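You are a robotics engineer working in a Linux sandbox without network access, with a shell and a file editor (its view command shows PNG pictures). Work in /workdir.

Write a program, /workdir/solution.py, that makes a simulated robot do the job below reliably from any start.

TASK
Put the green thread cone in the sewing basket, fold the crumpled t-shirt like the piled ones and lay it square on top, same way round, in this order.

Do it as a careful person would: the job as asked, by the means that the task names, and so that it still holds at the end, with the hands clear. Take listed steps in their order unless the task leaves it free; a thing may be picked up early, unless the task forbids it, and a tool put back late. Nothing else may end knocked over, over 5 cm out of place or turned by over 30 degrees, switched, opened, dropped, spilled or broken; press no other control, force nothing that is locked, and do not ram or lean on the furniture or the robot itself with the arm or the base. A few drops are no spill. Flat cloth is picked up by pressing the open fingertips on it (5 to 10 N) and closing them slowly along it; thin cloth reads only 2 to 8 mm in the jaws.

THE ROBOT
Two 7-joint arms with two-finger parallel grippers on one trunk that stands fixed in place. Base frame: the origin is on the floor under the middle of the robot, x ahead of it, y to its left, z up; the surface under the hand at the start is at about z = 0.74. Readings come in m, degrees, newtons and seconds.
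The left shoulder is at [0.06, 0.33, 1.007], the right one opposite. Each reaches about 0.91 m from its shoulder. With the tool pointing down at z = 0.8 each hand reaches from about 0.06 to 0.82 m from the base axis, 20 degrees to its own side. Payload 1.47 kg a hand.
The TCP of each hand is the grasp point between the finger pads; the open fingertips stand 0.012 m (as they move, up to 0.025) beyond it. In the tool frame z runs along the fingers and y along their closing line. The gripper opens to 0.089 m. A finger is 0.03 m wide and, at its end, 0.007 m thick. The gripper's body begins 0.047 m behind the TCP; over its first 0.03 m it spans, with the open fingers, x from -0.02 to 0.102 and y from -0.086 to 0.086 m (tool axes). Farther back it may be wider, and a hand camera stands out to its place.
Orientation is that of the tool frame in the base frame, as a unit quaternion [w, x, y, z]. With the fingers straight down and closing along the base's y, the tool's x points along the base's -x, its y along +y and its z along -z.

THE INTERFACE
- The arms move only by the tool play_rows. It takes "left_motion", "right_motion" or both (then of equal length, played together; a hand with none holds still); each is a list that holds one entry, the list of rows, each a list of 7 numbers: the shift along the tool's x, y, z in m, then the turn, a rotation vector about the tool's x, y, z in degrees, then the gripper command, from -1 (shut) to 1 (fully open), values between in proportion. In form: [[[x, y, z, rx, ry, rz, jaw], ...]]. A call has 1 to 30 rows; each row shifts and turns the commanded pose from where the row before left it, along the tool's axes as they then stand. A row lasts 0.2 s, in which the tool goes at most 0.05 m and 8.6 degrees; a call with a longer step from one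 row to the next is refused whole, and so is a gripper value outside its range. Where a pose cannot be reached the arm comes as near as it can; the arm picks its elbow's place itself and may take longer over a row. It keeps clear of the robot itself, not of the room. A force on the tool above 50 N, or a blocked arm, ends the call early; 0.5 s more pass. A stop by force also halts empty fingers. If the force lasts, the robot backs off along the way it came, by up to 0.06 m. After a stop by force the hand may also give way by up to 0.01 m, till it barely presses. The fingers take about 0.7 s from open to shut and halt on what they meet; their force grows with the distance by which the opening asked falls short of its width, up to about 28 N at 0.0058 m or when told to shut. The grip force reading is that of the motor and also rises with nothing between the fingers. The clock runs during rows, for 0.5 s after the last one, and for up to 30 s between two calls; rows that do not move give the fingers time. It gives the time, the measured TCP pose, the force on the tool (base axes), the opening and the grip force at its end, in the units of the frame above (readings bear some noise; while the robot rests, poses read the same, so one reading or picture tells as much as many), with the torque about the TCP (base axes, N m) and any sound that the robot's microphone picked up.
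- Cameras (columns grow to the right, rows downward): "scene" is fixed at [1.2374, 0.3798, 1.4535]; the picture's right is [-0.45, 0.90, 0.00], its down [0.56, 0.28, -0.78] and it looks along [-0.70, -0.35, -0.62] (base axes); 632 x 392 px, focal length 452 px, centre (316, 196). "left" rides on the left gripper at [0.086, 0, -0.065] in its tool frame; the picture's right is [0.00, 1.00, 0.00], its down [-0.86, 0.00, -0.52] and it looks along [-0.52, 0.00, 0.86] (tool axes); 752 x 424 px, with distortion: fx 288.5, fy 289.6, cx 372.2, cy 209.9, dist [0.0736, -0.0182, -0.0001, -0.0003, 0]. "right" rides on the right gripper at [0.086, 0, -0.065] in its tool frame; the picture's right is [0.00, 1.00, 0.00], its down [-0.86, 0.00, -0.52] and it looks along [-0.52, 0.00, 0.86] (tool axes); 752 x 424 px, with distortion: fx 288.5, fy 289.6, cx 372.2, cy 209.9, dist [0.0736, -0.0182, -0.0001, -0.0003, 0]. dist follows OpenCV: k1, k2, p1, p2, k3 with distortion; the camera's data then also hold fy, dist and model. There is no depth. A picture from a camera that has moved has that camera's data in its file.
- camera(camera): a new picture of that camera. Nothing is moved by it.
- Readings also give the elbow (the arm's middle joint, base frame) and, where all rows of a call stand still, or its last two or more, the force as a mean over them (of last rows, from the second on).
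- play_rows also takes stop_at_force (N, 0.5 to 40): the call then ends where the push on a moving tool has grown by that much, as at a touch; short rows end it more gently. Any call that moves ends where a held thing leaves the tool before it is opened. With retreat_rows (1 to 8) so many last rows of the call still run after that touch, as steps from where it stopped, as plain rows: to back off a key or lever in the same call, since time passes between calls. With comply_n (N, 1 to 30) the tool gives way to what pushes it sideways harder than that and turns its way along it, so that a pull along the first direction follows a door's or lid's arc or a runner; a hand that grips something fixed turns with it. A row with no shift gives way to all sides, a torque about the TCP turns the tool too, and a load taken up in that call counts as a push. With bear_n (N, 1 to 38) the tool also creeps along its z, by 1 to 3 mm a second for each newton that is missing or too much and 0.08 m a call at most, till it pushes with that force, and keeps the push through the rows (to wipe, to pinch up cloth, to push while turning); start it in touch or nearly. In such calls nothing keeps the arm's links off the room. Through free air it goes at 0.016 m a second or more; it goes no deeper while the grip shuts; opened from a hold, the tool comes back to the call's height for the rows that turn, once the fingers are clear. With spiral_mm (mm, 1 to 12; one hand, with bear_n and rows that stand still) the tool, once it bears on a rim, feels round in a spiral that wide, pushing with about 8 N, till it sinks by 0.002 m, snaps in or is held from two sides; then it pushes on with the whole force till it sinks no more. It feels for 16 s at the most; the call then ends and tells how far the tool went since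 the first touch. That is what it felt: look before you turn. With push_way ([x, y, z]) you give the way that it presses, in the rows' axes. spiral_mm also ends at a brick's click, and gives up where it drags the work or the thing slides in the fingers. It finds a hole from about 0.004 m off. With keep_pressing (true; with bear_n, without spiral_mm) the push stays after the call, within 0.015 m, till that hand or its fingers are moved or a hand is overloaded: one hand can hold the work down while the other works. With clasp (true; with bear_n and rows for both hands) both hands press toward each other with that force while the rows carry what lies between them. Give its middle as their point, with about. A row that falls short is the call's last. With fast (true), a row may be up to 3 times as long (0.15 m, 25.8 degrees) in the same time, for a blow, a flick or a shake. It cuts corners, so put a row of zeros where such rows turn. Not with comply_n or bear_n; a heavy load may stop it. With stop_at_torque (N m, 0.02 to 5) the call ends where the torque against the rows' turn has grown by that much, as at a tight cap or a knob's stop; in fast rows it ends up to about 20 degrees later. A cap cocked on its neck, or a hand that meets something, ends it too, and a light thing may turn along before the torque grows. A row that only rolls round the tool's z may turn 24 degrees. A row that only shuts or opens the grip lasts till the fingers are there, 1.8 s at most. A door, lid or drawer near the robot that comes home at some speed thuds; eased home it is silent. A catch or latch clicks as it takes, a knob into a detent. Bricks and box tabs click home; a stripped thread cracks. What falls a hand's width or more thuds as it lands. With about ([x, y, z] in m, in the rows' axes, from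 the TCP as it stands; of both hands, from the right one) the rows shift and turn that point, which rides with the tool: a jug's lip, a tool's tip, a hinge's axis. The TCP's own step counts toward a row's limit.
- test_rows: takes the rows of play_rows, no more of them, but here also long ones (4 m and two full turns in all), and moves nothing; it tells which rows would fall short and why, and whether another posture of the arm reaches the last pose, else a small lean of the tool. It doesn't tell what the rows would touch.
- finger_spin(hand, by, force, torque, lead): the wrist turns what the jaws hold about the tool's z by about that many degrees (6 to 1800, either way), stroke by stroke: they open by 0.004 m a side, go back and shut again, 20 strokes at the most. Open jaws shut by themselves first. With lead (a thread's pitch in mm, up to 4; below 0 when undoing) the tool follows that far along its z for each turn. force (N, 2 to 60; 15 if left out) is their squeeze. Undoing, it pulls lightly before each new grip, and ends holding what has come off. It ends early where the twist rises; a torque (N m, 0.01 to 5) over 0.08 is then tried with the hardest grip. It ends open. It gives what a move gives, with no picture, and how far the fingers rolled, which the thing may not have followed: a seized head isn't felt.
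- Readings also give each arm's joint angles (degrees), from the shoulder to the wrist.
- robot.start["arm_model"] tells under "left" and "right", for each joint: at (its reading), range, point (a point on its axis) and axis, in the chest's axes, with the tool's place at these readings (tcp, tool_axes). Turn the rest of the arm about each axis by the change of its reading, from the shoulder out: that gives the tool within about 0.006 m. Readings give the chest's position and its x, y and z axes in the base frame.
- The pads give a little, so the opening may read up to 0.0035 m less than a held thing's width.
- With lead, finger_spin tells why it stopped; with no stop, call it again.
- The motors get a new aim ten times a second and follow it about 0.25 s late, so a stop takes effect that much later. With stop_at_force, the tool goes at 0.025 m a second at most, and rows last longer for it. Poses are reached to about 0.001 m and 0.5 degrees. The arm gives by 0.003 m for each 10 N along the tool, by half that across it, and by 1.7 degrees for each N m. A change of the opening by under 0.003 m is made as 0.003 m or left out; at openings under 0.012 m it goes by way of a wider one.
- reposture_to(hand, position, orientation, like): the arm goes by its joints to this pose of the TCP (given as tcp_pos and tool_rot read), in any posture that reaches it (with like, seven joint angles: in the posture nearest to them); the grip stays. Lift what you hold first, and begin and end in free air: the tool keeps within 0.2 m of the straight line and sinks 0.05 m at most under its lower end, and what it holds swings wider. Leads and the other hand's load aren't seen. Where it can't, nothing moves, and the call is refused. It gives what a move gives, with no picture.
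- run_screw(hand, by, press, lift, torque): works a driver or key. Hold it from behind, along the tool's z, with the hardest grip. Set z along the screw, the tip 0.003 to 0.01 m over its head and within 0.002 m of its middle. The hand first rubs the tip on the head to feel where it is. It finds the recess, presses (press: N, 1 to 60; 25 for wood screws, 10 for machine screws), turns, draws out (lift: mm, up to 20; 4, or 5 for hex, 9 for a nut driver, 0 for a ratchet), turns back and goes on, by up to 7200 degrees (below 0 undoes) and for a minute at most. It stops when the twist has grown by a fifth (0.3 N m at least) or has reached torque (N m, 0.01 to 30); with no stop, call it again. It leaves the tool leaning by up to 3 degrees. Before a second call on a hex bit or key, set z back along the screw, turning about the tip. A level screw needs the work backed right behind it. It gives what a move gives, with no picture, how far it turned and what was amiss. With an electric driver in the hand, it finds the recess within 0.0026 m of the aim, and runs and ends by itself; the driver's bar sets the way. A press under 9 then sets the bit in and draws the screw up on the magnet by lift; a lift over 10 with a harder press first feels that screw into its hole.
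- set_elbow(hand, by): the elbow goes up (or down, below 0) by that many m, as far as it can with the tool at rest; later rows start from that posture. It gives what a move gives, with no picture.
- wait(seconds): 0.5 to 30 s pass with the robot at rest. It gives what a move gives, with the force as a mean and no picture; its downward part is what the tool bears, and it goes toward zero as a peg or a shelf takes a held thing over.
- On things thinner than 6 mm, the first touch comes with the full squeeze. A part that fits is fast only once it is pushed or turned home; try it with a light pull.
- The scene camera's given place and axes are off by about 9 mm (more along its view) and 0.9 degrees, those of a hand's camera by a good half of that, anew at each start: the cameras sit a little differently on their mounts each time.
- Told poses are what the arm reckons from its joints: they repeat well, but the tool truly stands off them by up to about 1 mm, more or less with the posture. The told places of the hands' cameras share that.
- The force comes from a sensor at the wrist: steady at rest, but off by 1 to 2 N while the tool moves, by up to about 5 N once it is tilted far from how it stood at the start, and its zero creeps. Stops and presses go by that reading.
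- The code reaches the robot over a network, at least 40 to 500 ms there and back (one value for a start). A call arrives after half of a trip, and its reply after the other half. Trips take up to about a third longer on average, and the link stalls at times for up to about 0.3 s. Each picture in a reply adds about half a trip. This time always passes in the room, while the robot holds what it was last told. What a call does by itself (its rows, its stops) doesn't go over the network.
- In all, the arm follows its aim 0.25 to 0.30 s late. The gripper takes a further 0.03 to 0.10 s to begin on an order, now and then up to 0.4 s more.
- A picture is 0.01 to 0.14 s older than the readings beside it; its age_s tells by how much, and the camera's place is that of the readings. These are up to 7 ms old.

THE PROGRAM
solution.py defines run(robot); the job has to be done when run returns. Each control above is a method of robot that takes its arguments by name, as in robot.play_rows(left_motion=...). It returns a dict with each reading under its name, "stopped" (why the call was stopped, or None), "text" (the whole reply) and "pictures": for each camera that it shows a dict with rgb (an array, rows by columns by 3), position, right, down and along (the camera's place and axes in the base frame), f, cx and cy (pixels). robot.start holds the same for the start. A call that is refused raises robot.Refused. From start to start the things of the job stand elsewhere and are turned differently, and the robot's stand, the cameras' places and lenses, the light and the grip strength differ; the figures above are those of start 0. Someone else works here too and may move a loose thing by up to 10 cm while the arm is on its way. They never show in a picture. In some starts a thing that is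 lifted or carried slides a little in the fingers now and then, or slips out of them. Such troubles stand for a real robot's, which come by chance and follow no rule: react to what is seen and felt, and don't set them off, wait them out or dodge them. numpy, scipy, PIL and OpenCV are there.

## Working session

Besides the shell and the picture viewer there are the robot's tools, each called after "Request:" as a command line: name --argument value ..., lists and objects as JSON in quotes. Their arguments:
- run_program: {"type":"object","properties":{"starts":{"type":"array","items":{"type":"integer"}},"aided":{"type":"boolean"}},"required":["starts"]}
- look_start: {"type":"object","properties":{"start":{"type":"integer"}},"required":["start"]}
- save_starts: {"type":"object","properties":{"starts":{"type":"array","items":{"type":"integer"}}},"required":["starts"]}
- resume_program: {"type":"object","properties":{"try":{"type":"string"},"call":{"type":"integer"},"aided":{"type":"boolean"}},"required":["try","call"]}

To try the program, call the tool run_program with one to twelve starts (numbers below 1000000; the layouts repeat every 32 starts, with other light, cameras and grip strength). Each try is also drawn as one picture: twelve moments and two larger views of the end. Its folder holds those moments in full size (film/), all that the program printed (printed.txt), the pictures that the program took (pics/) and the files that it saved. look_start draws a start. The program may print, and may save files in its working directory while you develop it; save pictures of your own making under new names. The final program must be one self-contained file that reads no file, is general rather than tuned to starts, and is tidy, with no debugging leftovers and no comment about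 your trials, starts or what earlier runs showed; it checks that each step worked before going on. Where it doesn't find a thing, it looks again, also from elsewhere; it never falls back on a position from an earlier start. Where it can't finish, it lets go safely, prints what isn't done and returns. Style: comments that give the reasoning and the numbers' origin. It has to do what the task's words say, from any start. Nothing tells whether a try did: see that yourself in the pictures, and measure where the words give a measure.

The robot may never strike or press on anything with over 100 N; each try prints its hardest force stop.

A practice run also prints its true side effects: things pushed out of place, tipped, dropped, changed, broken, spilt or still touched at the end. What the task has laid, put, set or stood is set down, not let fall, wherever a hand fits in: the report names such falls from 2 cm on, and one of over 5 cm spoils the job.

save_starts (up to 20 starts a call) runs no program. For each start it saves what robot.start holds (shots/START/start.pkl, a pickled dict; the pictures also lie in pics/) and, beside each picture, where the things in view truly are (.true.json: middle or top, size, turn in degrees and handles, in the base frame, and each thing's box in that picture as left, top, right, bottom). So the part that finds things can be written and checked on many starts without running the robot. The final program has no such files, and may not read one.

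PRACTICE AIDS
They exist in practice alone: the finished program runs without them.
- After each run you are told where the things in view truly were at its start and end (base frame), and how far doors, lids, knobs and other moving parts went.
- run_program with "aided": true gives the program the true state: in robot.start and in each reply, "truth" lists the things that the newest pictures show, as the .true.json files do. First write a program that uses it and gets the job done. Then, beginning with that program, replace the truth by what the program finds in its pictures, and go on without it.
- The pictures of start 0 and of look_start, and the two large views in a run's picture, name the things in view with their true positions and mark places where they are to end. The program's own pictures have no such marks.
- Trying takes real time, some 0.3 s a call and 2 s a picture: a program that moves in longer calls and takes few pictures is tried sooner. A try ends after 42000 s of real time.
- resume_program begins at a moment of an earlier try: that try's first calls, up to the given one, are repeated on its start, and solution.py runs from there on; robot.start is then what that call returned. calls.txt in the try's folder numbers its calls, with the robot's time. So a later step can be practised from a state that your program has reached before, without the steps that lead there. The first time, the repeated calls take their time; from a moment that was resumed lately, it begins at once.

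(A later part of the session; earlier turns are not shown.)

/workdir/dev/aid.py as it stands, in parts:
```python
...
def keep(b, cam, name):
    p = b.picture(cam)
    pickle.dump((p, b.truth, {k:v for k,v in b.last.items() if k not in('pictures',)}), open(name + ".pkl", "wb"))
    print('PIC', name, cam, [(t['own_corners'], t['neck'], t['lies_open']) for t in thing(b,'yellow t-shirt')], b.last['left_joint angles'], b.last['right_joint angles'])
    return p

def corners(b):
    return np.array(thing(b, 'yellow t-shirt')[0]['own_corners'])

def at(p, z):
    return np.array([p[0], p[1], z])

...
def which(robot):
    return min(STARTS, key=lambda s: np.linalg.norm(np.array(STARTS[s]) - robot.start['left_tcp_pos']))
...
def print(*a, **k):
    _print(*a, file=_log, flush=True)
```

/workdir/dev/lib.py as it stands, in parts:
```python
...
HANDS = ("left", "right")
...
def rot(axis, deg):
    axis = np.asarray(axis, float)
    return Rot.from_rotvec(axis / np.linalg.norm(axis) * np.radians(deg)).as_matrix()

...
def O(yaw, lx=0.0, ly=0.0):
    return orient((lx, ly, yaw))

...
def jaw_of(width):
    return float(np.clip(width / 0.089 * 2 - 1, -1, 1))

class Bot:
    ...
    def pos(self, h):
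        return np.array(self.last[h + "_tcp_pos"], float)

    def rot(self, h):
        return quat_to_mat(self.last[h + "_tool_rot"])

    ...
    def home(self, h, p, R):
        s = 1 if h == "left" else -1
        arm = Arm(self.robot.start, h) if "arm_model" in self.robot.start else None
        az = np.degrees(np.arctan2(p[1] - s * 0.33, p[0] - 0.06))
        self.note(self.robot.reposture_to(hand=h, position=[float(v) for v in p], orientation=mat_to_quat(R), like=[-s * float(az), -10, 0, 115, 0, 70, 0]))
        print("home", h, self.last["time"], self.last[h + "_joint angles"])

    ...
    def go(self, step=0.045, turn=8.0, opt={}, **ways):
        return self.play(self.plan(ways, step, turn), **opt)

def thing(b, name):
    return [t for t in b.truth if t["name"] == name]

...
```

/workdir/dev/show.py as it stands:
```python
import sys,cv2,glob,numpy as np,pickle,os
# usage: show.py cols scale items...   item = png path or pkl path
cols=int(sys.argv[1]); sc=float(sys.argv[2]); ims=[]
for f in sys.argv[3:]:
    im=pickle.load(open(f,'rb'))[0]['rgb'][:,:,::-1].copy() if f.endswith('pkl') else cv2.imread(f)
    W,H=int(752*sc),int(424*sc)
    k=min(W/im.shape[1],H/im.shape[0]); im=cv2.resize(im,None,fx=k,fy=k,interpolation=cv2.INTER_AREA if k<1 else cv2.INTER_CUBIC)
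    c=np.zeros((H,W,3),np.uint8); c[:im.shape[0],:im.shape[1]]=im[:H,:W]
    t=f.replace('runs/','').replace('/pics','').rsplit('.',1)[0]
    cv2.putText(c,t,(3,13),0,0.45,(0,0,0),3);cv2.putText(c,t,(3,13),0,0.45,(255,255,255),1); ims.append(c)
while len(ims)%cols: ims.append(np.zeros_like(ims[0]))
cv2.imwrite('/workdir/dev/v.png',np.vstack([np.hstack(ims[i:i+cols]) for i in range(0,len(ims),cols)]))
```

View /workdir/dev/v.png

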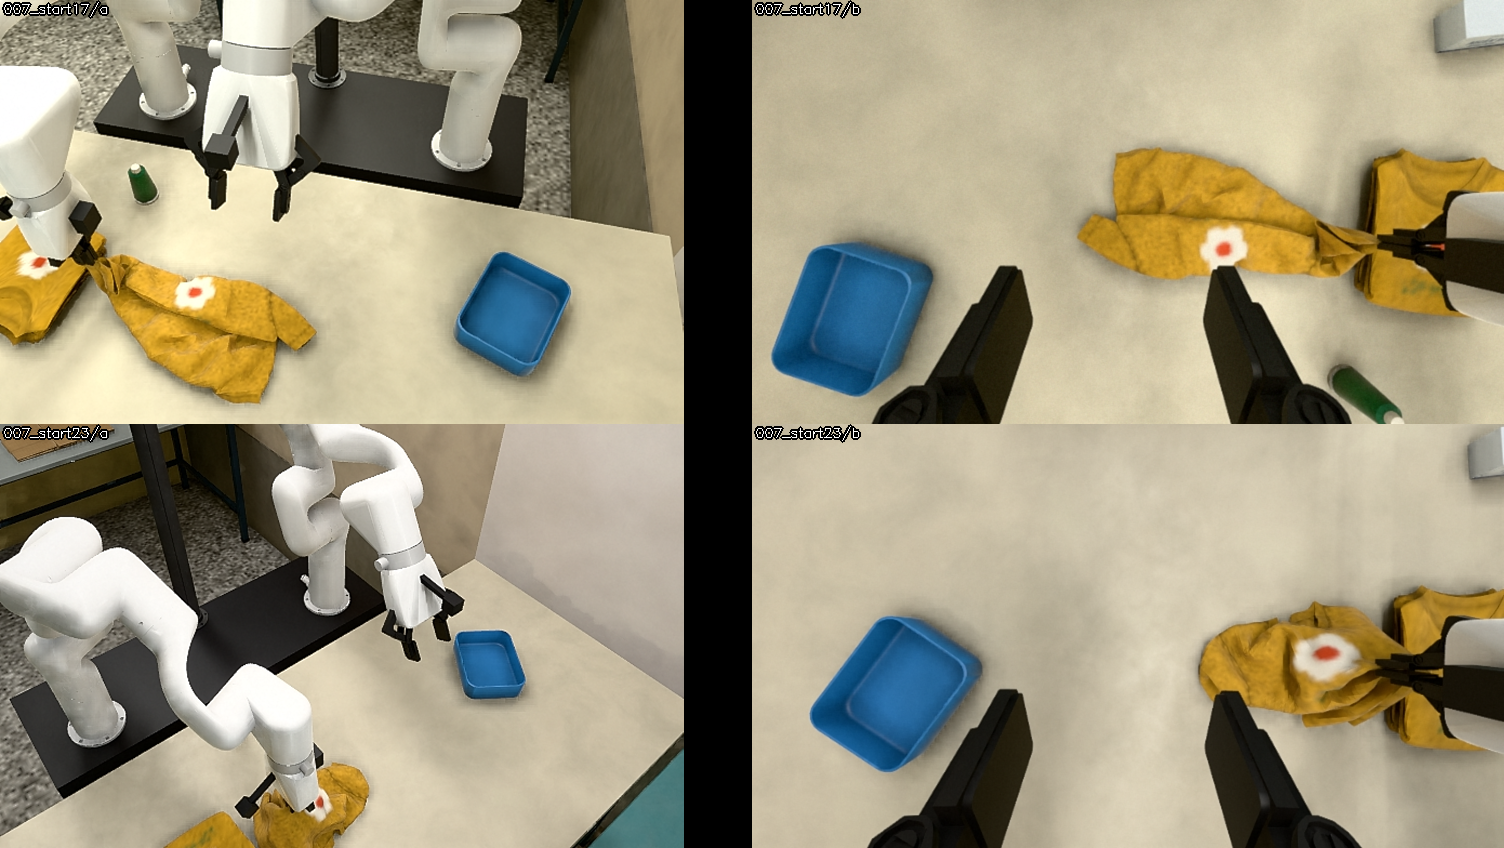

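```bash
cd /workdir; cat > dev/t5.py <<'E'
SG = {'left': 1, 'right': -1}
def unit(v):
    v = np.asarray(v, float); return v / np.linalg.norm(v)

def look(b, x, y, name):
    b.go(right=[([min(x + 0.07, 0.68), y, 1.2], O(180, 22, 5), 1)], left=[([0.4, 0.4, 1.05], O(180))])
    return keep(b, 'right', name)

def stretch(b, far):
    pl, pr = b.pos('left'), b.pos('right')
    u = unit(pl - pr)
    b.go(left=[(pl + u * far,)], right=[(pr - u * far,)], step=0.005, opt=dict(stop_at_force=2.5))
    return np.linalg.norm(b.pos('left') - b.pos('right')) / 2

def release(b, lift=0.07, w=0.03):
    b.go(**{h: [(None, None, jaw_of(w)), (b.pos(h) - b.rot(h)[:, 2] * lift,), (at(b.pos(h) - b.rot(h)[:, 2] * lift, 0.93),)] for h in HANDS}, step=0.035)

def pinch(b, g, w, fixed, slow, z=0.766):
    """g: hand -> (inner finger point, inward direction, R)"""
    up = {}
    for h, (p, u, R) in g.items():
        off = -R[:, 2] * 0.025 + Z * 0.025
        c = at(p - u * w / 2, z) + off
        up[h] = [(at(c, 0.9), R, jaw_of(w)), (c + Z * 0.02,), (c + Z * 0.007,), (c,)]
        n = 5 if slow else 1
        for k in range(1, n + 1):
            up[h].append((c + (u * (w / 2 - 0.002) * k / n if fixed else 0), None, jaw_of(w * (1 - k / n))))
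        up[h] += [(), ()] if slow or fixed else []
    b.go(**up)

def flatten(b, y0, xe):
    c = corners(b)[3]
    b.home('left', [0.45, 0.4, 1.05], O(180))
    b.home('right', [0.45, -0.3, 1.05], O(180))
    b.go(left=[(at(c, 1.0),), (at(c, 0.88), O(270), jaw_of(0.04))])
    b.go(left=[(at(c, 0.80),), (at(c, 0.781),), (None, None, -1)])
    b.go(left=[(at(c, 0.9),), ([0.5, y0 - 0.1, 1.27], O(270, 25, -40)), ([0.5, y0 + 0.02, 1.1], O(270, 15, -20)), ([0.5, y0 + 0.22, 0.88], O(270))],
         right=[(), ([0.5, y0 - 0.35, 1.1], O(180, 20, 20)), (), ([0.55, y0 - 0.1, 1.1], O(180, 30, 0))])
    keep(b, 'right', 'a_tail')
    c = corners(b)[2] + [0, 0.012, 0]
    b.go(right=[(at(c, 0.88), O(90), jaw_of(0.045)), (at(c, 0.785),), (at(c, 0.767),), (None, None, -1)])
    x0 = xe + 0.38
    b.go(left=[(b.pos('left') + Z * 0.05,), ([x0, y0 + 0.19, 1.13], O(270, 20, -25))], right=[(b.pos('right') + Z * 0.12,), ([x0, y0 - 0.19, 1.13], O(90, 20, 25))])
    half = stretch(b, 0.05) - 0.005
    way = [(x0 - 0.12, 0.98, 10, 20), (xe + 0.06, 0.83, 10, 10), (xe, 0.785, 10, 10)]
    b.go(**{h: [([x, y0 + s * half, z], O(180 + 90 * s, lx, -s * ly)) for x, z, lx, ly in way] for h, s in SG.items()}, step=0.04)
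    release(b)
    look(b, xe + 0.15, y0, 'b_first')
    c = corners(b)[:2]
    c = c[np.argsort(-c[:, 1])]
    e = unit(at(c[0] - c[1], 0)); u = np.array([-e[1], e[0], 0])
    if u @ (np.array(thing(b, 'yellow t-shirt')[0]['centre']) - c[0]) < 0: u = -u
    yaw = np.degrees(np.arctan2(e[1], e[0])) + 90
    pinch(b, {h: (c[i] - s * e * 0.015 + u * 0.03, u, O(yaw + 90 * s, 10, -10 * s)) for i, (h, s) in enumerate(SG.items())}, 0.04, False, False)
    keep(b, 'right', 'c_hemgrip')
    x0 = xe + 0.44
    b.go(**{h: [(b.pos(h) + Z * 0.1 + u * 0.03,), ([x0 - 0.1, y0 + s * 0.125, 1.15], O(180 + 90 * s, 25, -s * 20)), ([x0, y0 + s * 0.125, 1.2], O(180 + 90 * s, 35, -s * 20))] for h, s in SG.items()})
    half = stretch(b, 0.03) - 0.003
    keep(b, 'scene', 'd_hang')
    way = [(x0 - 0.14, 1.04, 30, 15), (xe + 0.08, 0.84, 30, 10), (xe + 0.03, 0.785, 30, 10), (xe, 0.775, 30, 10)]
    b.go(**{h: [([x, y0 + s * half, z], O(180 + 90 * s, lx, -s * ly)) for x, z, lx, ly in way] for h, s in SG.items()}, step=0.04)
    release(b)
    look(b, xe + 0.2, y0, 'e_flat')

def frame(b):
    c = corners(b); neck = np.array(thing(b, 'yellow t-shirt')[0]['neck'])
    o = at(c[:2].mean(0), 0)
    u = unit(at(neck, 0) - o)
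    return o, u, np.array([-u[1], u[0], 0]), np.linalg.norm(at(neck, 0) - o)

def side(b, s, o, u, v, V, tag):
    c = corners(b)
    hem = c[:2][np.argmax(s * c[:2] @ v)]; tip = c[2:][np.argmax(s * c[2:] @ v)]
    far, near = ('left', 'right') if s > 0 else ('right', 'left')
    yaw = np.degrees(np.arctan2(u[1], u[0])) + 180
    take = V['take']
    pts = {far: at(tip, 0) - s * v * (take + 0.01) - u * 0.01, near: at(hem, 0) - s * v * take + u * 0.018}
    lean = {far: 20, near: 0}
    pinch(b, {h: (pts[h], -s * v, O(yaw, lean[h], 0)) for h in HANDS}, V['w'], V['fixed'], V['slow'])
    keep(b, near, tag + '_grip')
    ways = {}
    for h in HANDS:
        p = b.pos(h)
        r = s * (pts[h] - o) @ v - 0.092
        end = p + v * (s * (0.092 - r) - (p - o) @ v) + Z * 0.012
        ways[h] = []
        for a in np.radians([30, 60, 90, 120, 150, 180]):
            t = (1 - np.cos(a)) / 2
            ways[h].append((p + (end - p) * t + Z * np.sin(a) * r * 0.8, O(yaw, lean[h], s * V['end'] * a / np.pi)))
    b.go(**ways, step=0.025)
    keep(b, near, tag + '_over')
    release(b)
    look(b, o[0] + 0.2, o[1], tag + '_done')

def run(robot):
    b = Bot(robot)
    n = which(robot)
    V = {13: dict(take=0.025, w=0.035, fixed=True, slow=True, end=0, scoop=0),
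         1: dict(take=0.02, w=0.035, fixed=False, slow=False, end=0, scoop=45),
         7: dict(take=0.025, w=0.035, fixed=True, slow=False, end=30, scoop=0),
         10: dict(take=0.015, w=0.03, fixed=True, slow=True, end=30, scoop=45),
         17: dict(take=0.03, w=0.04, fixed=True, slow=True, end=30, scoop=45),
         23: dict(take=0.02, w=0.04, fixed=False, slow=False, end=30, scoop=0),
         11: dict(take=0.012, w=0.03, fixed=False, slow=False, end=0, scoop=30),
         9: dict(take=0.02, w=0.03, fixed=True, slow=True, end=0, scoop=30)}[n]
    pile, pyaw, y0 = {13: ([0.549, -0.405], -112, -0.01), 1: ([0.466, -0.429], -68, 0.0), 7: ([0.462, -0.333], -77, 0.07), 10: ([0.5, -0.4], -80, 0.03),
                      17: ([0.552, -0.363], -96, 0.06), 23: ([0.539, -0.305], -91, 0.11), 11: ([0.45, -0.304], -112, 0.11), 9: ([0.372, -0.43], -55, 0.02)}[n]
    xe = 0.31 if n not in (13, 17) else 0.39 if n == 13 else 0.34
    flatten(b, y0, xe)
    o, u, v, L = frame(b)
    print('frame', o, u, L)
    side(b, 1, o, u, v, V, 'f_left')
    side(b, -1, o, u, v, V, 'g_right')
    yaw = np.degrees(np.arctan2(u[1], u[0])) + 180
    pinch(b, {h: (o + s * v * 0.068 + u * 0.03, u, O(yaw + 90 * s, 10, -12 * s)) for h, s in SG.items()}, 0.04, V['fixed'], V['slow'], z=0.768)
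    keep(b, 'right', 'h_grip')
    r = L + 0.015 - 0.229 - 0.03
    ways = {}
    for h, s in SG.items():
        p = b.pos(h)
        end = at(o + s * v * 0.068 + u * (0.03 + 2 * r), 0.79)
        ways[h] = [(p + (end - p) * (1 - np.cos(a)) / 2 + Z * np.sin(a) * r * 0.8, O(yaw + 90 * s, 10 - 20 * a / np.pi, -12 * s)) for a in np.radians([30, 60, 90, 120, 150, 180])]
    b.go(**ways, step=0.03)
    release(b)
    look(b, o[0] + 0.25, o[1], 'i_folded')
    e = o + u * (L + 0.015 - 0.229)
    R = O(yaw - 90, V['scoop'] * u[0], V['scoop'] * u[1])
    w = 0.055
    if V['scoop']:
        low = R[:, 1] * (-1 if R[2, 1] > 0 else 1)
        tcp = lambda tip, w: tip - R[:, 2] * 0.024 - low * (w / 2 + 0.004)
        t0 = at(e - u * 0.025, 0.742)
        b.go(right=[(at(tcp(t0, w), 0.9), R, jaw_of(w)), (tcp(t0, w) + Z * 0.015,), (tcp(t0, w),)])
        b.go(right=[(tcp(t0 + u * 0.05, w),)] + [(tcp(t0 + u * 0.05, k), None, jaw_of(k)) for k in (0.04, 0.028, 0.016)] + [(None, None, -1)], step=0.015)
    else:
        pinch(b, {'right': (e + u * 0.04, u, R)}, w, False, False, z=0.77)
    keep(b, 'right', 'j_grip')
    pu = np.array([np.cos(np.radians(pyaw + 90)), np.sin(np.radians(pyaw + 90)), 0])
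    pe = at(pile, 0.782) - pu * (0.1145 - 0.015)
    Rp = lambda l: O(pyaw + 180, l * pu[0], l * pu[1])
    p = b.pos('right')
    b.go(right=[(p + Z * 0.08 + u * 0.03,), (p + Z * 0.2 + u * 0.1, O(yaw - 90, 10, 0)), (p + Z * 0.3 + u * 0.12,), (pe + pu * 0.27 + Z * 0.28, Rp(20))],
         left=[(), (), ([0.6, 0.15, 1.0], O(180, 20, -50)), ()], step=0.035)
    keep(b, 'scene', 'k_hang'); keep(b, 'left', 'k_hang2')
    b.go(right=[(pe + pu * 0.15 + Z * 0.16, Rp(30)), (pe + pu * 0.04 + Z * 0.06, Rp(50)), (pe - pu * 0.02 + Z * 0.025, Rp(60))], step=0.03)
    keep(b, 'scene', 'l_laid')
    p = b.pos('right')
    b.go(right=[(None, None, jaw_of(0.035)), (p - pu * 0.06 + Z * 0.01,), (p - pu * 0.06 + Z * 0.15,), (at(pile, 1.08) + [0.03, 0, 0], O(180, 22, 0), 1)], step=0.03)
    keep(b, 'right', 'm_end')
E
cat dev/lib.py dev/aid.py dev/t5.py > solution.py
```

```text
(no output)
```

Request:
run_program --starts '[13,1,7,10,17,23,11,9]' --aided true

```text
start 13: the program ran to its end; ended at 123 s after 56 calls; force stops 1, the hardest at 50 N; side effects: none; picture: runs/008_start13/film.png
truly, at the start (base frame, m): green thread cone middle [0.35, -0.145, 0.783], turned 17.0 degrees; tee basket top [0.534, 0.368, 0.744], turned -62.0 degrees; yellow t-shirt middle [0.449, -0.036, 0.764], its own corners (two of the hem, then the upper outer ends) [[0.443, -0.006, 0.741], [0.43, -0.027, 0.741], [0.469, -0.086, 0.741], [0.369, -0.016, 0.747]], the middle of its top edge [0.509, -0.039, 0.75], 24% lying open; folded yellow t-shirt middle [0.549, -0.405, 0.771], turned -112.0 degrees; folded yellow t-shirt middle [0.555, -0.411, 0.75], turned -115.0 degrees; sewing basket middle [0.534, 0.368, 0.765], turned -62.0 degrees
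truly, at the end (base frame, m): green thread cone middle [0.342, -0.148, 0.783], turned 23.0 degrees; tee basket top [0.534, 0.368, 0.744], turned -62.0 degrees; yellow t-shirt middle [0.499, -0.208, 0.758], its own corners (two of the hem, then the upper outer ends) [[0.619, -0.24, 0.742], [0.613, -0.239, 0.769], [0.491, -0.285, 0.746], [0.597, -0.178, 0.741]], the middle of its top edge [0.522, -0.232, 0.76], 27% lying open; folded yellow t-shirt middle [0.549, -0.405, 0.771], turned -112.0 degrees; sewing basket middle [0.534, 0.368, 0.765], turned -62.0 degrees; folded yellow t-shirt middle [0.555, -0.411, 0.75], turned -115.0 degrees

start 1: the program ran to its end; ended at 111 s after 54 calls; force stops 0; side effects: none; picture: runs/008_start1/film.png
truly, at the start (base frame, m): green thread cone middle [0.283, -0.217, 0.783], turned 83.0 degrees; tee basket top [0.506, 0.405, 0.744], turned -62.0 degrees; yellow t-shirt middle [0.514, 0.039, 0.764], its own corners (two of the hem, then the upper outer ends) [[0.497, 0.065, 0.741], [0.494, 0.039, 0.741], [0.553, 0.001, 0.741], [0.433, 0.026, 0.747]], the middle of its top edge [0.571, 0.061, 0.75], 23% lying open; sewing basket middle [0.506, 0.405, 0.765], turned -62.0 degrees; folded yellow t-shirt middle [0.466, -0.429, 0.771], turned -68.0 degrees; folded yellow t-shirt middle [0.479, -0.431, 0.75], turned -70.0 degrees
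truly, at the end (base frame, m): green thread cone middle [0.253, -0.215, 0.783], turned 78.0 degrees; tee basket top [0.506, 0.405, 0.744], turned -62.0 degrees; yellow t-shirt middle [0.41, -0.2, 0.757], its own corners (two of the hem, then the upper outer ends) [[0.575, -0.212, 0.742], [0.503, -0.233, 0.764], [0.402, -0.29, 0.748], [0.549, -0.164, 0.741]], the middle of its top edge [0.428, -0.224, 0.765], 29% lying open; folded yellow t-shirt middle [0.466, -0.429, 0.771], turned -68.0 degrees; folded yellow t-shirt middle [0.479, -0.431, 0.75], turned -70.0 degrees; sewing basket middle [0.506, 0.405, 0.765], turned -62.0 degrees

start 7: the program ran to its end; ended at 156 s after 54 calls; force stops 1, the hardest at 73 N; side effects: none; picture: runs/008_start7/film.png
truly, at the start (base frame, m): green thread cone middle [0.243, -0.265, 0.783], turned 101.0 degrees; tee basket top [0.41, 0.446, 0.744], turned -81.0 degrees; yellow t-shirt middle [0.511, 0.043, 0.764], its own corners (two of the hem, then the upper outer ends) [[0.502, 0.072, 0.741], [0.491, 0.049, 0.741], [0.536, -0.005, 0.741], [0.429, 0.055, 0.747]], the middle of its top edge [0.571, 0.046, 0.75], 23% lying open; folded yellow t-shirt middle [0.462, -0.333, 0.771], turned -77.0 degrees; folded yellow t-shirt middle [0.476, -0.331, 0.75], turned -79.0 degrees; sewing basket middle [0.41, 0.446, 0.765], turned -81.0 degrees
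truly, at the end (base frame, m): green thread cone middle [0.243, -0.265, 0.783], turned 101.0 degrees; tee basket top [0.41, 0.446, 0.744], turned -81.0 degrees; yellow t-shirt middle [0.305, -0.008, 0.753], its own corners (two of the hem, then the upper outer ends) [[0.208, -0.076, 0.742], [0.306, -0.225, 0.745], [0.269, -0.149, 0.758], [0.316, 0.251, 0.746]], the middle of its top edge [0.275, 0.018, 0.742], 34% lying open; folded yellow t-shirt middle [0.462, -0.333, 0.771], turned -77.0 degrees; folded yellow t-shirt middle [0.476, -0.331, 0.75], turned -79.0 degrees; sewing basket middle [0.41, 0.446, 0.765], turned -81.0 degrees

start 10: the program ran to its end; ended at 125 s after 55 calls; force stops 0; side effects: tee shirt is still touched; picture: runs/008_start10/film.png
truly, at the start (base frame, m): green thread cone middle [0.294, -0.198, 0.783], turned -109.0 degrees; tee basket top [0.586, 0.44, 0.744], turned -106.0 degrees; yellow t-shirt middle [0.504, -0.034, 0.764], its own corners (two of the hem, then the upper outer ends) [[0.497, -0.004, 0.741], [0.485, -0.026, 0.741], [0.527, -0.083, 0.741], [0.423, -0.017, 0.747]], the middle of its top edge [0.565, -0.034, 0.75], 23% lying open; sewing basket middle [0.586, 0.44, 0.765], turned -106.0 degrees
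truly, at the end (base frame, m): green thread cone middle [0.29, -0.202, 0.783], turned -104.0 degrees; tee basket top [0.586, 0.44, 0.744], turned -106.0 degrees; yellow t-shirt middle [0.521, -0.36, 0.783], its own corners (two of the hem, then the upper outer ends) [[0.65, -0.267, 0.769], [0.592, -0.363, 0.786], [0.443, -0.426, 0.741], [0.651, -0.229, 0.75]], the middle of its top edge [0.594, -0.439, 0.785], 35% lying open; folded yellow t-shirt middle [0.604, -0.355, 0.771], turned -106.0 degrees; folded yellow t-shirt middle [0.611, -0.365, 0.75], turned -109.0 degrees; sewing basket middle [0.586, 0.44, 0.765], turned -106.0 degrees

start 17: the program ran to its end; ended at 125 s after 56 calls; force stops 2, the hardest at 76 N; side effects: none; picture: runs/008_start17/film.png
truly, at the start (base frame, m): green thread cone middle [0.328, -0.261, 0.783], turned 31.0 degrees; tee basket top [0.437, 0.449, 0.744], turned -110.0 degrees; yellow t-shirt middle [0.501, 0.02, 0.764], its own corners (two of the hem, then the upper outer ends) [[0.484, 0.046, 0.741], [0.481, 0.02, 0.741], [0.54, -0.018, 0.741], [0.42, 0.007, 0.747]], the middle of its top edge [0.558, 0.042, 0.75], 23% lying open; sewing basket middle [0.437, 0.449, 0.765], turned -110.0 degrees; folded yellow t-shirt middle [0.552, -0.363, 0.771], turned -96.0 degrees; folded yellow t-shirt middle [0.561, -0.378, 0.75], turned -99.0 degrees
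truly, at the end (base frame, m): green thread cone middle [0.328, -0.261, 0.783], turned 31.0 degrees; tee basket top [0.437, 0.449, 0.744], turned -110.0 degrees; yellow t-shirt middle [0.548, -0.297, 0.791], its own corners (two of the hem, then the upper outer ends) [[0.571, -0.263, 0.771], [0.565, -0.289, 0.793], [0.544, -0.314, 0.782], [0.583, -0.157, 0.748]], the middle of its top edge [0.65, -0.313, 0.787], 25% lying open; folded yellow t-shirt middle [0.551, -0.364, 0.771], turned -96.0 degrees; folded yellow t-shirt middle [0.56, -0.378, 0.75], turned -99.0 degrees; sewing basket middle [0.437, 0.449, 0.765], turned -110.0 degrees; woven label box middle [0.84, -0.43, 0.76], turned -84.0 degrees

start 23: the program ran to its end; ended at 123 s after 56 calls; force stops 1, the hardest at 78 N; side effects: tee pile is still touched; picture: runs/008_start23/film.png
truly, at the start (base frame, m): green thread cone middle [0.275, -0.103, 0.783], turned -102.0 degrees; tee basket top [0.504, 0.482, 0.744], turned -126.0 degrees; yellow t-shirt middle [0.49, 0.122, 0.764], its own corners (two of the hem, then the upper outer ends) [[0.48, 0.151, 0.741], [0.47, 0.128, 0.741], [0.516, 0.074, 0.741], [0.408, 0.132, 0.747]], the middle of its top edge [0.55, 0.126, 0.75], 23% lying open; sewing basket middle [0.504, 0.482, 0.765], turned -126.0 degrees; folded yellow t-shirt middle [0.539, -0.305, 0.771], turned -91.0 degrees; folded yellow t-shirt middle [0.549, -0.314, 0.75], turned -93.0 degrees
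truly, at the end (base frame, m): green thread cone middle [0.274, -0.103, 0.783], turned -102.0 degrees; tee basket top [0.504, 0.482, 0.744], turned -126.0 degrees; yellow t-shirt middle [0.33, 0.049, 0.753], its own corners (two of the hem, then the upper outer ends) [[0.241, -0.026, 0.742], [0.366, -0.141, 0.753], [0.311, -0.09, 0.756], [0.313, 0.307, 0.755]], the middle of its top edge [0.285, 0.076, 0.741], 34% lying open; folded yellow t-shirt middle [0.538, -0.305, 0.77], turned -91.0 degrees; folded yellow t-shirt middle [0.549, -0.314, 0.75], turned -93.0 degrees; sewing basket middle [0.504, 0.482, 0.765], turned -126.0 degrees; woven label box middle [0.84, -0.38, 0.76], turned -84.0 degrees

start 11: the program ran to its end; ended at 141 s after 55 calls; force stops 0; side effects: none; picture: runs/008_start11/film.png
truly, at the start (base frame, m): green thread cone middle [0.265, -0.045, 0.783], turned 114.0 degrees; tee basket top [0.469, 0.485, 0.744], turned -56.0 degrees; yellow t-shirt middle [0.449, 0.109, 0.764], its own corners (two of the hem, then the upper outer ends) [[0.432, 0.135, 0.741], [0.429, 0.109, 0.741], [0.489, 0.072, 0.741], [0.368, 0.095, 0.747]], the middle of its top edge [0.506, 0.131, 0.75], 23% lying open; sewing basket middle [0.469, 0.485, 0.765], turned -56.0 degrees; folded yellow t-shirt middle [0.45, -0.304, 0.771], turned -112.0 degrees
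truly, at the end (base frame, m): green thread cone middle [0.209, -0.04, 0.783], turned 115.0 degrees; tee basket top [0.469, 0.485, 0.744], turned -56.0 degrees; yellow t-shirt middle [0.513, -0.208, 0.777], its own corners (two of the hem, then the upper outer ends) [[0.414, -0.152, 0.741], [0.55, -0.217, 0.758], [0.526, -0.217, 0.741], [0.538, -0.08, 0.746]], the middle of its top edge [0.595, -0.247, 0.769], 26% lying open; folded yellow t-shirt middle [0.452, -0.309, 0.771], turned -117.0 degrees; folded yellow t-shirt middle [0.455, -0.311, 0.75], turned -114.0 degrees; sewing basket middle [0.469, 0.485, 0.765], turned -56.0 degrees

start 9: the program ran to its end; ended at 155 s after 57 calls; force stops 1, the hardest at 69 N; side effects: none; picture: runs/008_start9/film.png
truly, at the start (base frame, m): green thread cone middle [0.279, -0.181, 0.783], turned 167.0 degrees; tee basket top [0.461, 0.391, 0.744], turned -84.0 degrees; yellow t-shirt middle [0.484, -0.048, 0.764], its own corners (two of the hem, then the upper outer ends) [[0.467, -0.022, 0.741], [0.463, -0.047, 0.741], [0.523, -0.086, 0.741], [0.403, -0.06, 0.747]], the middle of its top edge [0.541, -0.027, 0.75], 24% lying open; sewing basket middle [0.461, 0.391, 0.765], turned -84.0 degrees; folded yellow t-shirt middle [0.372, -0.43, 0.771], turned -55.0 degrees; folded yellow t-shirt middle [0.384, -0.434, 0.75], turned -58.0 degrees
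truly, at the end (base frame, m): green thread cone middle [0.275, -0.186, 0.783], turned 174.0 degrees; tee basket top [0.461, 0.391, 0.744], turned -84.0 degrees; yellow t-shirt middle [0.375, -0.398, 0.793], its own corners (two of the hem, then the upper outer ends) [[0.344, -0.334, 0.778], [0.477, -0.363, 0.786], [0.478, -0.418, 0.788], [0.413, -0.261, 0.747]], the middle of its top edge [0.44, -0.37, 0.786], 28% lying open; folded yellow t-shirt middle [0.372, -0.431, 0.771], turned -55.0 degrees; sewing basket middle [0.461, 0.391, 0.765], turned -84.0 degrees; folded yellow t-shirt middle [0.383, -0.434, 0.75], turned -58.0 degrees
```

```bash
cd /workdir; python3 dev/show.py 4 0.5 $(for s in 13 1 7 10 17 23 11 9; do echo runs/008_start$s/{a_tail,b_first,e_flat,g_right_done}.pkl; done); grep -h -E '!!|stopped' runs/008_start{13,7,17,23,9}/log.txt | grep -v 'as much as' | cut -c1-260
```

```text
play 24 rows t=16.5 real 18.6 stopped in row 3 (left hand): the held thing left the tool; the commanded pose is now the measured one l p=[ 0.3689 -0.0156  0.8713] err=0.2611 F=[ 0.5  0.  -0.3] w=0.0000 r p=[ 0.4505 -0.2996  1.0499] err=0.2199 F=[ 0.1 -0.1 -0.1
   !! stopped in row 3 (left hand): the held thing left the tool; the commanded pose is now the measured one
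   !! left hand out of reach, approached as far as the arm can: row 23 (row 23: the arm would meet the other arm; short by 0.022 m and 6.0 degrees)
   !! left hand out of reach, approached as far as the arm can: row 9 (row 9: the arm is stretched; short by 0.024 m and 2.0 degrees)
play 16 rows t=64.5 real 5.6 stopped in row 16 (right hand): the force on the tool passed its limit at 50 N (the readings are from after the stop); the commanded pose is now the measured one l p=[0.4262 0.1034 0.7939] err=0.0409 F=[-3.9  0.2 -0.9] w=0.0000 r p
   !! right hand out of reach, approached as far as the arm can: row 8 (row 8: the arm is stretched; short by 0.007 m and 2.0 degrees)
   !! right hand out of reach, approached as far as the arm can: row 11 (row 11: joint 6, 7 at its end (1 is at the shoulder); short by 0.004 m and 4.0 degrees)
   !! right hand out of reach, approached as far as the arm can: row 5 (row 5: joint 6, 7 at its end (1 is at the shoulder); short by 0.005 m and 0.0 degrees)
   !! right hand out of reach, approached as far as the arm can: row 1 (row 1: joint 6, 7 at its end (1 is at the shoulder); short by 0.002 m and 7.0 degrees)
   !! left hand out of reach, approached as far as the arm can: row 2 (row 2: joint 6, 7 at its end (1 is at the shoulder); short by 0.019 m and 0.0 degrees)
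   !! right hand out of reach, approached as far as the arm can: row 3 (row 3: joint 6 at its end (1 is at the shoulder); short by 0.02 m and 4.0 degrees)
   !! left hand out of reach, approached as far as the arm can: row 3 (row 3: joint 6, 7 at its end (1 is at the shoulder); short by 0.009 m and 3.0 degrees)
   !! left hand out of reach, approached as far as the arm can: row 1 (row 1: joint 6, 7 at its end (1 is at the shoulder); short by 0.002 m and 7.0 degrees)
   !! left hand out of reach, approached as far as the arm can: row 2 (row 2: joint 6, 7 at its end (1 is at the shoulder); short by 0.025 m and 1.0 degrees)
   !! right hand out of reach, approached as far as the arm can: row 2 (row 2: joint 6 at its end (1 is at the shoulder); short by 0.019 m and 7.0 degrees)
   !! left hand out of reach, approached as far as the arm can: row 4 (row 4: joint 1, 6 at its end (1 is at the shoulder); short by 0.028 m and 2.0 degrees)
   !! left hand out of reach, approached as far as the arm can: row 1 (row 1: joint 1, 6, 7 at its end (1 is at the shoulder); short by 0.004 m and 2.0 degrees)
   !! left hand out of reach, approached as far as the arm can: row 2 (row 2: joint 1, 6, 7 at its end (1 is at the shoulder); short by 0.024 m and 0.0 degrees)
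   !! right hand out of reach, approached as far as the arm can: row 2 (row 2: joint 6 at its end (1 is at the shoulder); short by 0.012 m and 4.0 degrees)
   !! right hand out of reach, approached as far as the arm can: row 1 (row 1: joint 6 at its end (1 is at the shoulder); short by 0.021 m and 3.0 degrees)
   !! right hand out of reach, approached as far as the arm can: row 2 (row 2: joint 6 at its end (1 is at the shoulder); short by 0.028 m and 1.0 degrees)
   !! right hand out of reach, approached as far as the arm can: row 1 (row 1: joint 6 at its end (1 is at the shoulder); short by 0.009 m and 3.0 degrees)
   !! right hand out of reach, approached as far as the arm can: row 6 (row 6: joint 5, 7 at its end (1 is at the shoulder); short by 0.013 m and 8.0 degrees)
   !! right hand out of reach, approached as far as the arm can: row 2 (row 2: joint 5, 7 at its end (1 is at the shoulder); short by 0.011 m and 1.0 degrees)
   !! left hand out of reach, approached as far as the arm can: row 2 (row 2: the arm would meet the robot's body; short by 0.034 m and 0.0 degrees)
   !! left hand out of reach, approached as far as the arm can: row 2 (row 2: joint 1 at its end (1 is at the shoulder); short by 0.012 m and 0.0 degrees)
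   !! left hand out of reach, approached as far as the arm can: row 1 (row 1: the arm would meet the robot's body; short by 0.027 m and 8.0 degrees)
   !! left hand out of reach, approached as far as the arm can: row 2 (row 2: the arm would meet the robot's body; short by 0.014 m and 1.0 degrees)
play 30 rows t=98.4 real 47.2 stopped in row 18 (left hand): the force on the tool passed its limit at 73 N (the readings are from after the stop); the commanded pose is now the measured one l p=[0.2883 0.2015 0.7685] err=0.1724 F=[0.2 0.9 1.5] w=0.0000 r p=[ 
   !! right hand out of reach, approached as far as the arm can: row 12 (row 12: joint 6 at its end (1 is at the shoulder); short by 0.016 m and 3.0 degrees)
   !! right hand out of reach, approached as far as the arm can: row 6 (row 6: the arm would meet the other arm; short by 0.024 m and 4.0 degrees)
   !! right hand out of reach, approached as far as the arm can: row 2 (row 2: the arm would meet the other arm; short by 0.006 m and 7.0 degrees)
   !! left hand out of reach, approached as far as the arm can: row 3 (row 3: the arm would meet the other arm; short by 0.025 m and 0.0 degrees)
   !! right hand out of reach, approached as far as the arm can: row 6 (row 6: joint 5, 6 at its end (1 is at the shoulder); short by 0.021 m and 4.0 degrees)
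   !! left hand out of reach, approached as far as the arm can: row 16 (row 16: joint 6, 7 at its end (1 is at the shoulder); short by 0.007 m and 3.0 degrees)
   !! left hand out of reach, approached as far as the arm can: row 1 (row 1: joint 6, 7 at its end (1 is at the shoulder); short by 0.005 m and 7.0 degrees)
   !! left hand out of reach, approached as far as the arm can: row 2 (row 2: joint 6, 7 at its end (1 is at the shoulder); short by 0.024 m and 0.0 degrees)
   !! right hand out of reach, approached as far as the arm can: row 14 (row 14: joint 6 at its end (1 is at the shoulder); short by 0.015 m and 1.0 degrees)
   !! right hand out of reach, approached as far as the arm can: row 14 (row 14: the arm would meet the robot's body; short by 0.022 m and 3.0 degrees)
   !! right hand out of reach, approached as far as the arm can: row 2 (row 2: the arm would meet the robot's body; short by 0.02 m and 0.0 degrees)
   !! left hand out of reach, approached as far as the arm can: row 3 (row 3: joint 4, 7 at its end (1 is at the shoulder); short by 0.021 m and 0.0 degrees)
   !! left hand out of reach, approached as far as the arm can: row 1 (row 1: joint 1, 7 at its end (1 is at the shoulder); short by 0.009 m and 2.0 degrees)
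   !! left hand out of reach, approached as far as the arm can: row 1 (row 1: joint 1, 7 at its end (1 is at the shoulder); short by 0.005 m and 1.0 degrees)
   !! left hand out of reach, approached as far as the arm can: row 20 (row 20: joint 1, 7 at its end (1 is at the shoulder); short by 0.02 m and 2.0 degrees)
   !! left hand out of reach, approached as far as the arm can: row 2 (row 2: joint 1, 7 at its end (1 is at the shoulder); short by 0.034 m and 0.0 degrees)
   !! left hand out of reach, approached as far as the arm can: row 1 (row 1: joint 1, 7 at its end (1 is at the shoulder); short by 0.025 m and 7.0 degrees)
   !! left hand out of reach, approached as far as the arm can: row 1 (row 1: joint 1, 7 at its end (1 is at the shoulder); short by 0.038 m and 3.0 degrees)
   !! left hand out of reach, approached as far as the arm can: row 1 (row 1: joint 1 at its end (1 is at the shoulder); short by 0.01 m and 6.0 degrees)
   !! left hand out of reach, approached as far as the arm can: row 2 (row 2: joint 1 at its end (1 is at the shoulder); short by 0.034 m and 0.0 degrees)
   !! left hand out of reach, approached as far as the arm can: row 1 (row 1: joint 1 at its end (1 is at the shoulder); short by 0.027 m and 7.0 degrees)
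   !! left hand out of reach, approached as far as the arm can: row 2 (row 2: joint 7 at its end (1 is at the shoulder); short by 0.01 m and 8.0 degrees)
play 16 rows t=88.0 real 2.0 stopped in row 8 (left hand): the force on the tool passed its limit at 50 N (the readings are from after the stop); the commanded pose is now the measured one l p=[0.3311 0.2196 0.7739] err=0.2874 F=[-1.6 -0.5  3.7] w=0.0391 r p=[
   !! left hand out of reach, approached as far as the arm can: row 8 (row 8: joint 1 at its end (1 is at the shoulder); short by 0.002 m and 6.0 degrees)
   !! left hand out of reach, approached as far as the arm can: row 8 (row 8: the arm would meet the other arm; short by 0.016 m and 1.0 degrees)
   !! right hand out of reach, approached as far as the arm can: row 8 (row 8: the arm would meet the other arm; short by 0.021 m and 1.0 degrees)
   !! right hand out of reach, approached as far as the arm can: row 3 (row 3: joint 6 at its end (1 is at the shoulder); short by 0.032 m and 0.0 degrees)
   !! right hand out of reach, approached as far as the arm can: row 2 (row 2: joint 6 at its end (1 is at the shoulder); short by 0.009 m and 1.0 degrees)
play 30 rows t=115.7 real 83.5 stopped in row 23 (right hand): the force on the tool passed its limit at 76 N (the readings are from after the stop) (hand on the other arm); the commanded pose is now the measured one r p=[0.5433 0.0941 1.0326] err=0.0486 F=[ 1
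   !! right hand out of reach, approached as far as the arm can: row 2 (row 2: the arm would meet the robot's body; short by 0.008 m and 0.0 degrees)
play 14 rows t=35.4 real 87.3 stopped in row 14 (right hand): the force on the tool passed its limit at 78 N (the readings are from after the stop); the commanded pose is now the measured one l p=[0.3284 0.3155 0.7975] err=0.0222 F=[ 0.  -1.5 -0.3] w=0.0020 r 
   !! left hand out of reach, approached as far as the arm can: row 2 (row 2: the arm would meet the robot's body; short by 0.007 m and 0.0 degrees)
   !! right hand out of reach, approached as far as the arm can: row 9 (row 9: joint 5 at its end (1 is at the shoulder); short by 0.028 m and 5.0 degrees)
   !! left hand out of reach, approached as far as the arm can: row 5 (row 5: the arm would meet the other arm; short by 0.01 m and 2.0 degrees)
   !! right hand out of reach, approached as far as the arm can: row 5 (row 5: joint 3, 5, 7 at its end (1 is at the shoulder); short by 0.001 m and 5.0 degrees)
   !! left hand out of reach, approached as far as the arm can: row 22 (row 22: joint 6, 7 at its end (1 is at the shoulder); short by 0.001 m and 4.0 degrees)
   !! left hand out of reach, approached as far as the arm can: row 1 (row 1: joint 6, 7 at its end (1 is at the shoulder); short by 0.002 m and 8.0 degrees)
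   !! left hand out of reach, approached as far as the arm can: row 2 (row 2: joint 6, 7 at its end (1 is at the shoulder); short by 0.024 m and 0.0 degrees)
   !! right hand out of reach, approached as far as the arm can: row 8 (row 8: joint 3, 5, 6 at its end (1 is at the shoulder); short by 0.012 m and 2.0 degrees)
play 22 rows t=94.4 real 1.4 stopped in row 5 (left hand): the arm was blocked (arm near the other arm); the commanded pose is now the measured one l p=[0.3691 0.2326 0.9937] err=0.3977 F=[-0.3 -0.5 -0.1] w=0.0328 r p=[0.448  0.0404 1.0864] err=0.4030 F=[-0.6 
   !! left hand out of reach, approached as far as the arm can: row 5 (row 5: the arm would meet the other arm; short by 0.019 m and 6.0 degrees)
   !! right hand out of reach, approached as far as the arm can: row 5 (row 5: the arm would meet the other arm; short by 0.018 m and 3.0 degrees)
   !! right hand out of reach, approached as far as the arm can: row 3 (row 3: joint 3, 7 at its end (1 is at the shoulder); short by 0.002 m and 5.0 degrees)
   !! left hand out of reach, approached as far as the arm can: row 3 (row 3: the arm would meet the other arm; short by 0.031 m and 0.0 degrees)
   !! right hand out of reach, approached as far as the arm can: row 3 (row 3: joint 3, 7 at its end (1 is at the shoulder); short by 0.036 m and 1.0 degrees)
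   !! right hand out of reach, approached as far as the arm can: row 2 (row 2: joint 3, 6 at its end (1 is at the shoulder); short by 0.034 m and 7.0 degrees)
   !! right hand out of reach, approached as far as the arm can: row 14 (row 14: joint 3, 5 at its end (1 is at the shoulder); short by 0.011 m and 2.0 degrees)
   !! left hand out of reach, approached as far as the arm can: row 3 (row 3: joint 6, 7 at its end (1 is at the shoulder); short by 0.005 m and 8.0 degrees)
   !! right hand out of reach, approached as far as the arm can: row 3 (row 3: joint 3, 5 at its end (1 is at the shoulder); short by 0.006 m and 3.0 degrees)
   !! left hand out of reach, approached as far as the arm can: row 2 (row 2: joint 6, 7 at its end (1 is at the shoulder); short by 0.024 m and 0.0 degrees)
   !! right hand out of reach, approached as far as the arm can: row 8 (row 8: joint 3, 5 at its end (1 is at the shoulder); short by 0.022 m and 2.0 degrees)
   !! right hand out of reach, approached as far as the arm can: row 4 (row 4: joint 3, 5 at its end (1 is at the shoulder); short by 0.029 m and 3.0 degrees)
   !! right hand out of reach, approached as far as the arm can: row 5 (row 5: joint 3, 5, 6 at its end (1 is at the shoulder); short by 0.005 m and 0.0 degrees)
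   !! right hand out of reach, approached as far as the arm can: row 2 (row 2: joint 3, 5, 6 at its end (1 is at the shoulder); short by 0.036 m and 7.0 degrees)
   !! right hand out of reach, approached as far as the arm can: row 21 (row 21: joint 5 at its end (1 is at the shoulder); short by 0.007 m and 1.0 degrees)
   !! right hand out of reach, approached as far as the arm can: row 2 (row 2: the arm would meet the robot's body; short by 0.02 m and 0.0 degrees)
play 14 rows t=40.9 real 59.2 stopped in row 14 (right hand): the force on the tool passed its limit at 69 N (the readings are from after the stop); the commanded pose is now the measured one l p=[0.3273 0.2253 0.7953] err=0.0202 F=[-0.5 -2.7 -0.3] w=0.0016 r 
   !! left hand out of reach, approached as far as the arm can: row 2 (row 2: the arm would meet the robot's body; short by 0.034 m and 0.0 degrees)
   !! left hand out of reach, approached as far as the arm can: row 1 (row 1: the arm would meet the robot's body; short by 0.031 m and 8.0 degrees)
   !! left hand out of reach, approached as far as the arm can: row 1 (row 1: the arm would meet the robot's body; short by 0.005 m and 1.0 degrees)
   !! right hand out of reach, approached as far as the arm can: row 8 (row 8: joint 1, 6 at its end (1 is at the shoulder); short by 0.017 m and 3.0 degrees)
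   !! right hand out of reach, approached as far as the arm can: row 6 (row 6: joint 1, 6 at its end (1 is at the shoulder); short by 0.02 m and 4.0 degrees)
   !! right hand out of reach, approached as far as the arm can: row 2 (row 2: joint 1, 6, 7 at its end (1 is at the shoulder); short by 0.007 m and 5.0 degrees)
   !! right hand out of reach, approached as far as the arm can: row 2 (row 2: joint 1, 6, 7 at its end (1 is at the shoulder); short by 0.024 m and 0.0 degrees)
   !! right hand out of reach, approached as far as the arm can: row 1 (row 1: joint 1, 6, 7 at its end (1 is at the shoulder); short by 0.019 m and 5.0 degrees)
   !! left hand out of reach, approached as far as the arm can: row 19 (row 19: joint 6, 7 at its end (1 is at the shoulder); short by 0.01 m and 8.0 degrees)
   !! left hand out of reach, approached as far as the arm can: row 1 (row 1: joint 6, 7 at its end (1 is at the shoulder); short by 0.011 m and 8.0 degrees)
   !! left hand out of reach, approached as far as the arm can: row 1 (row 1: joint 6, 7 at its end (1 is at the shoulder); short by 0.004 m and 8.0 degrees)
   !! left hand out of reach, approached as far as the arm can: row 2 (row 2: joint 6, 7 at its end (1 is at the shoulder); short by 0.012 m and 0.0 degrees)
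   !! right hand out of reach, approached as far as the arm can: row 8 (row 8: joint 1, 6 at its end (1 is at the shoulder); short by 0.023 m and 1.0 degrees)
   !! right hand out of reach, approached as far as the arm can: row 5 (row 5: joint 1 at its end (1 is at the shoulder); short by 0.016 m and 3.0 degrees)
```

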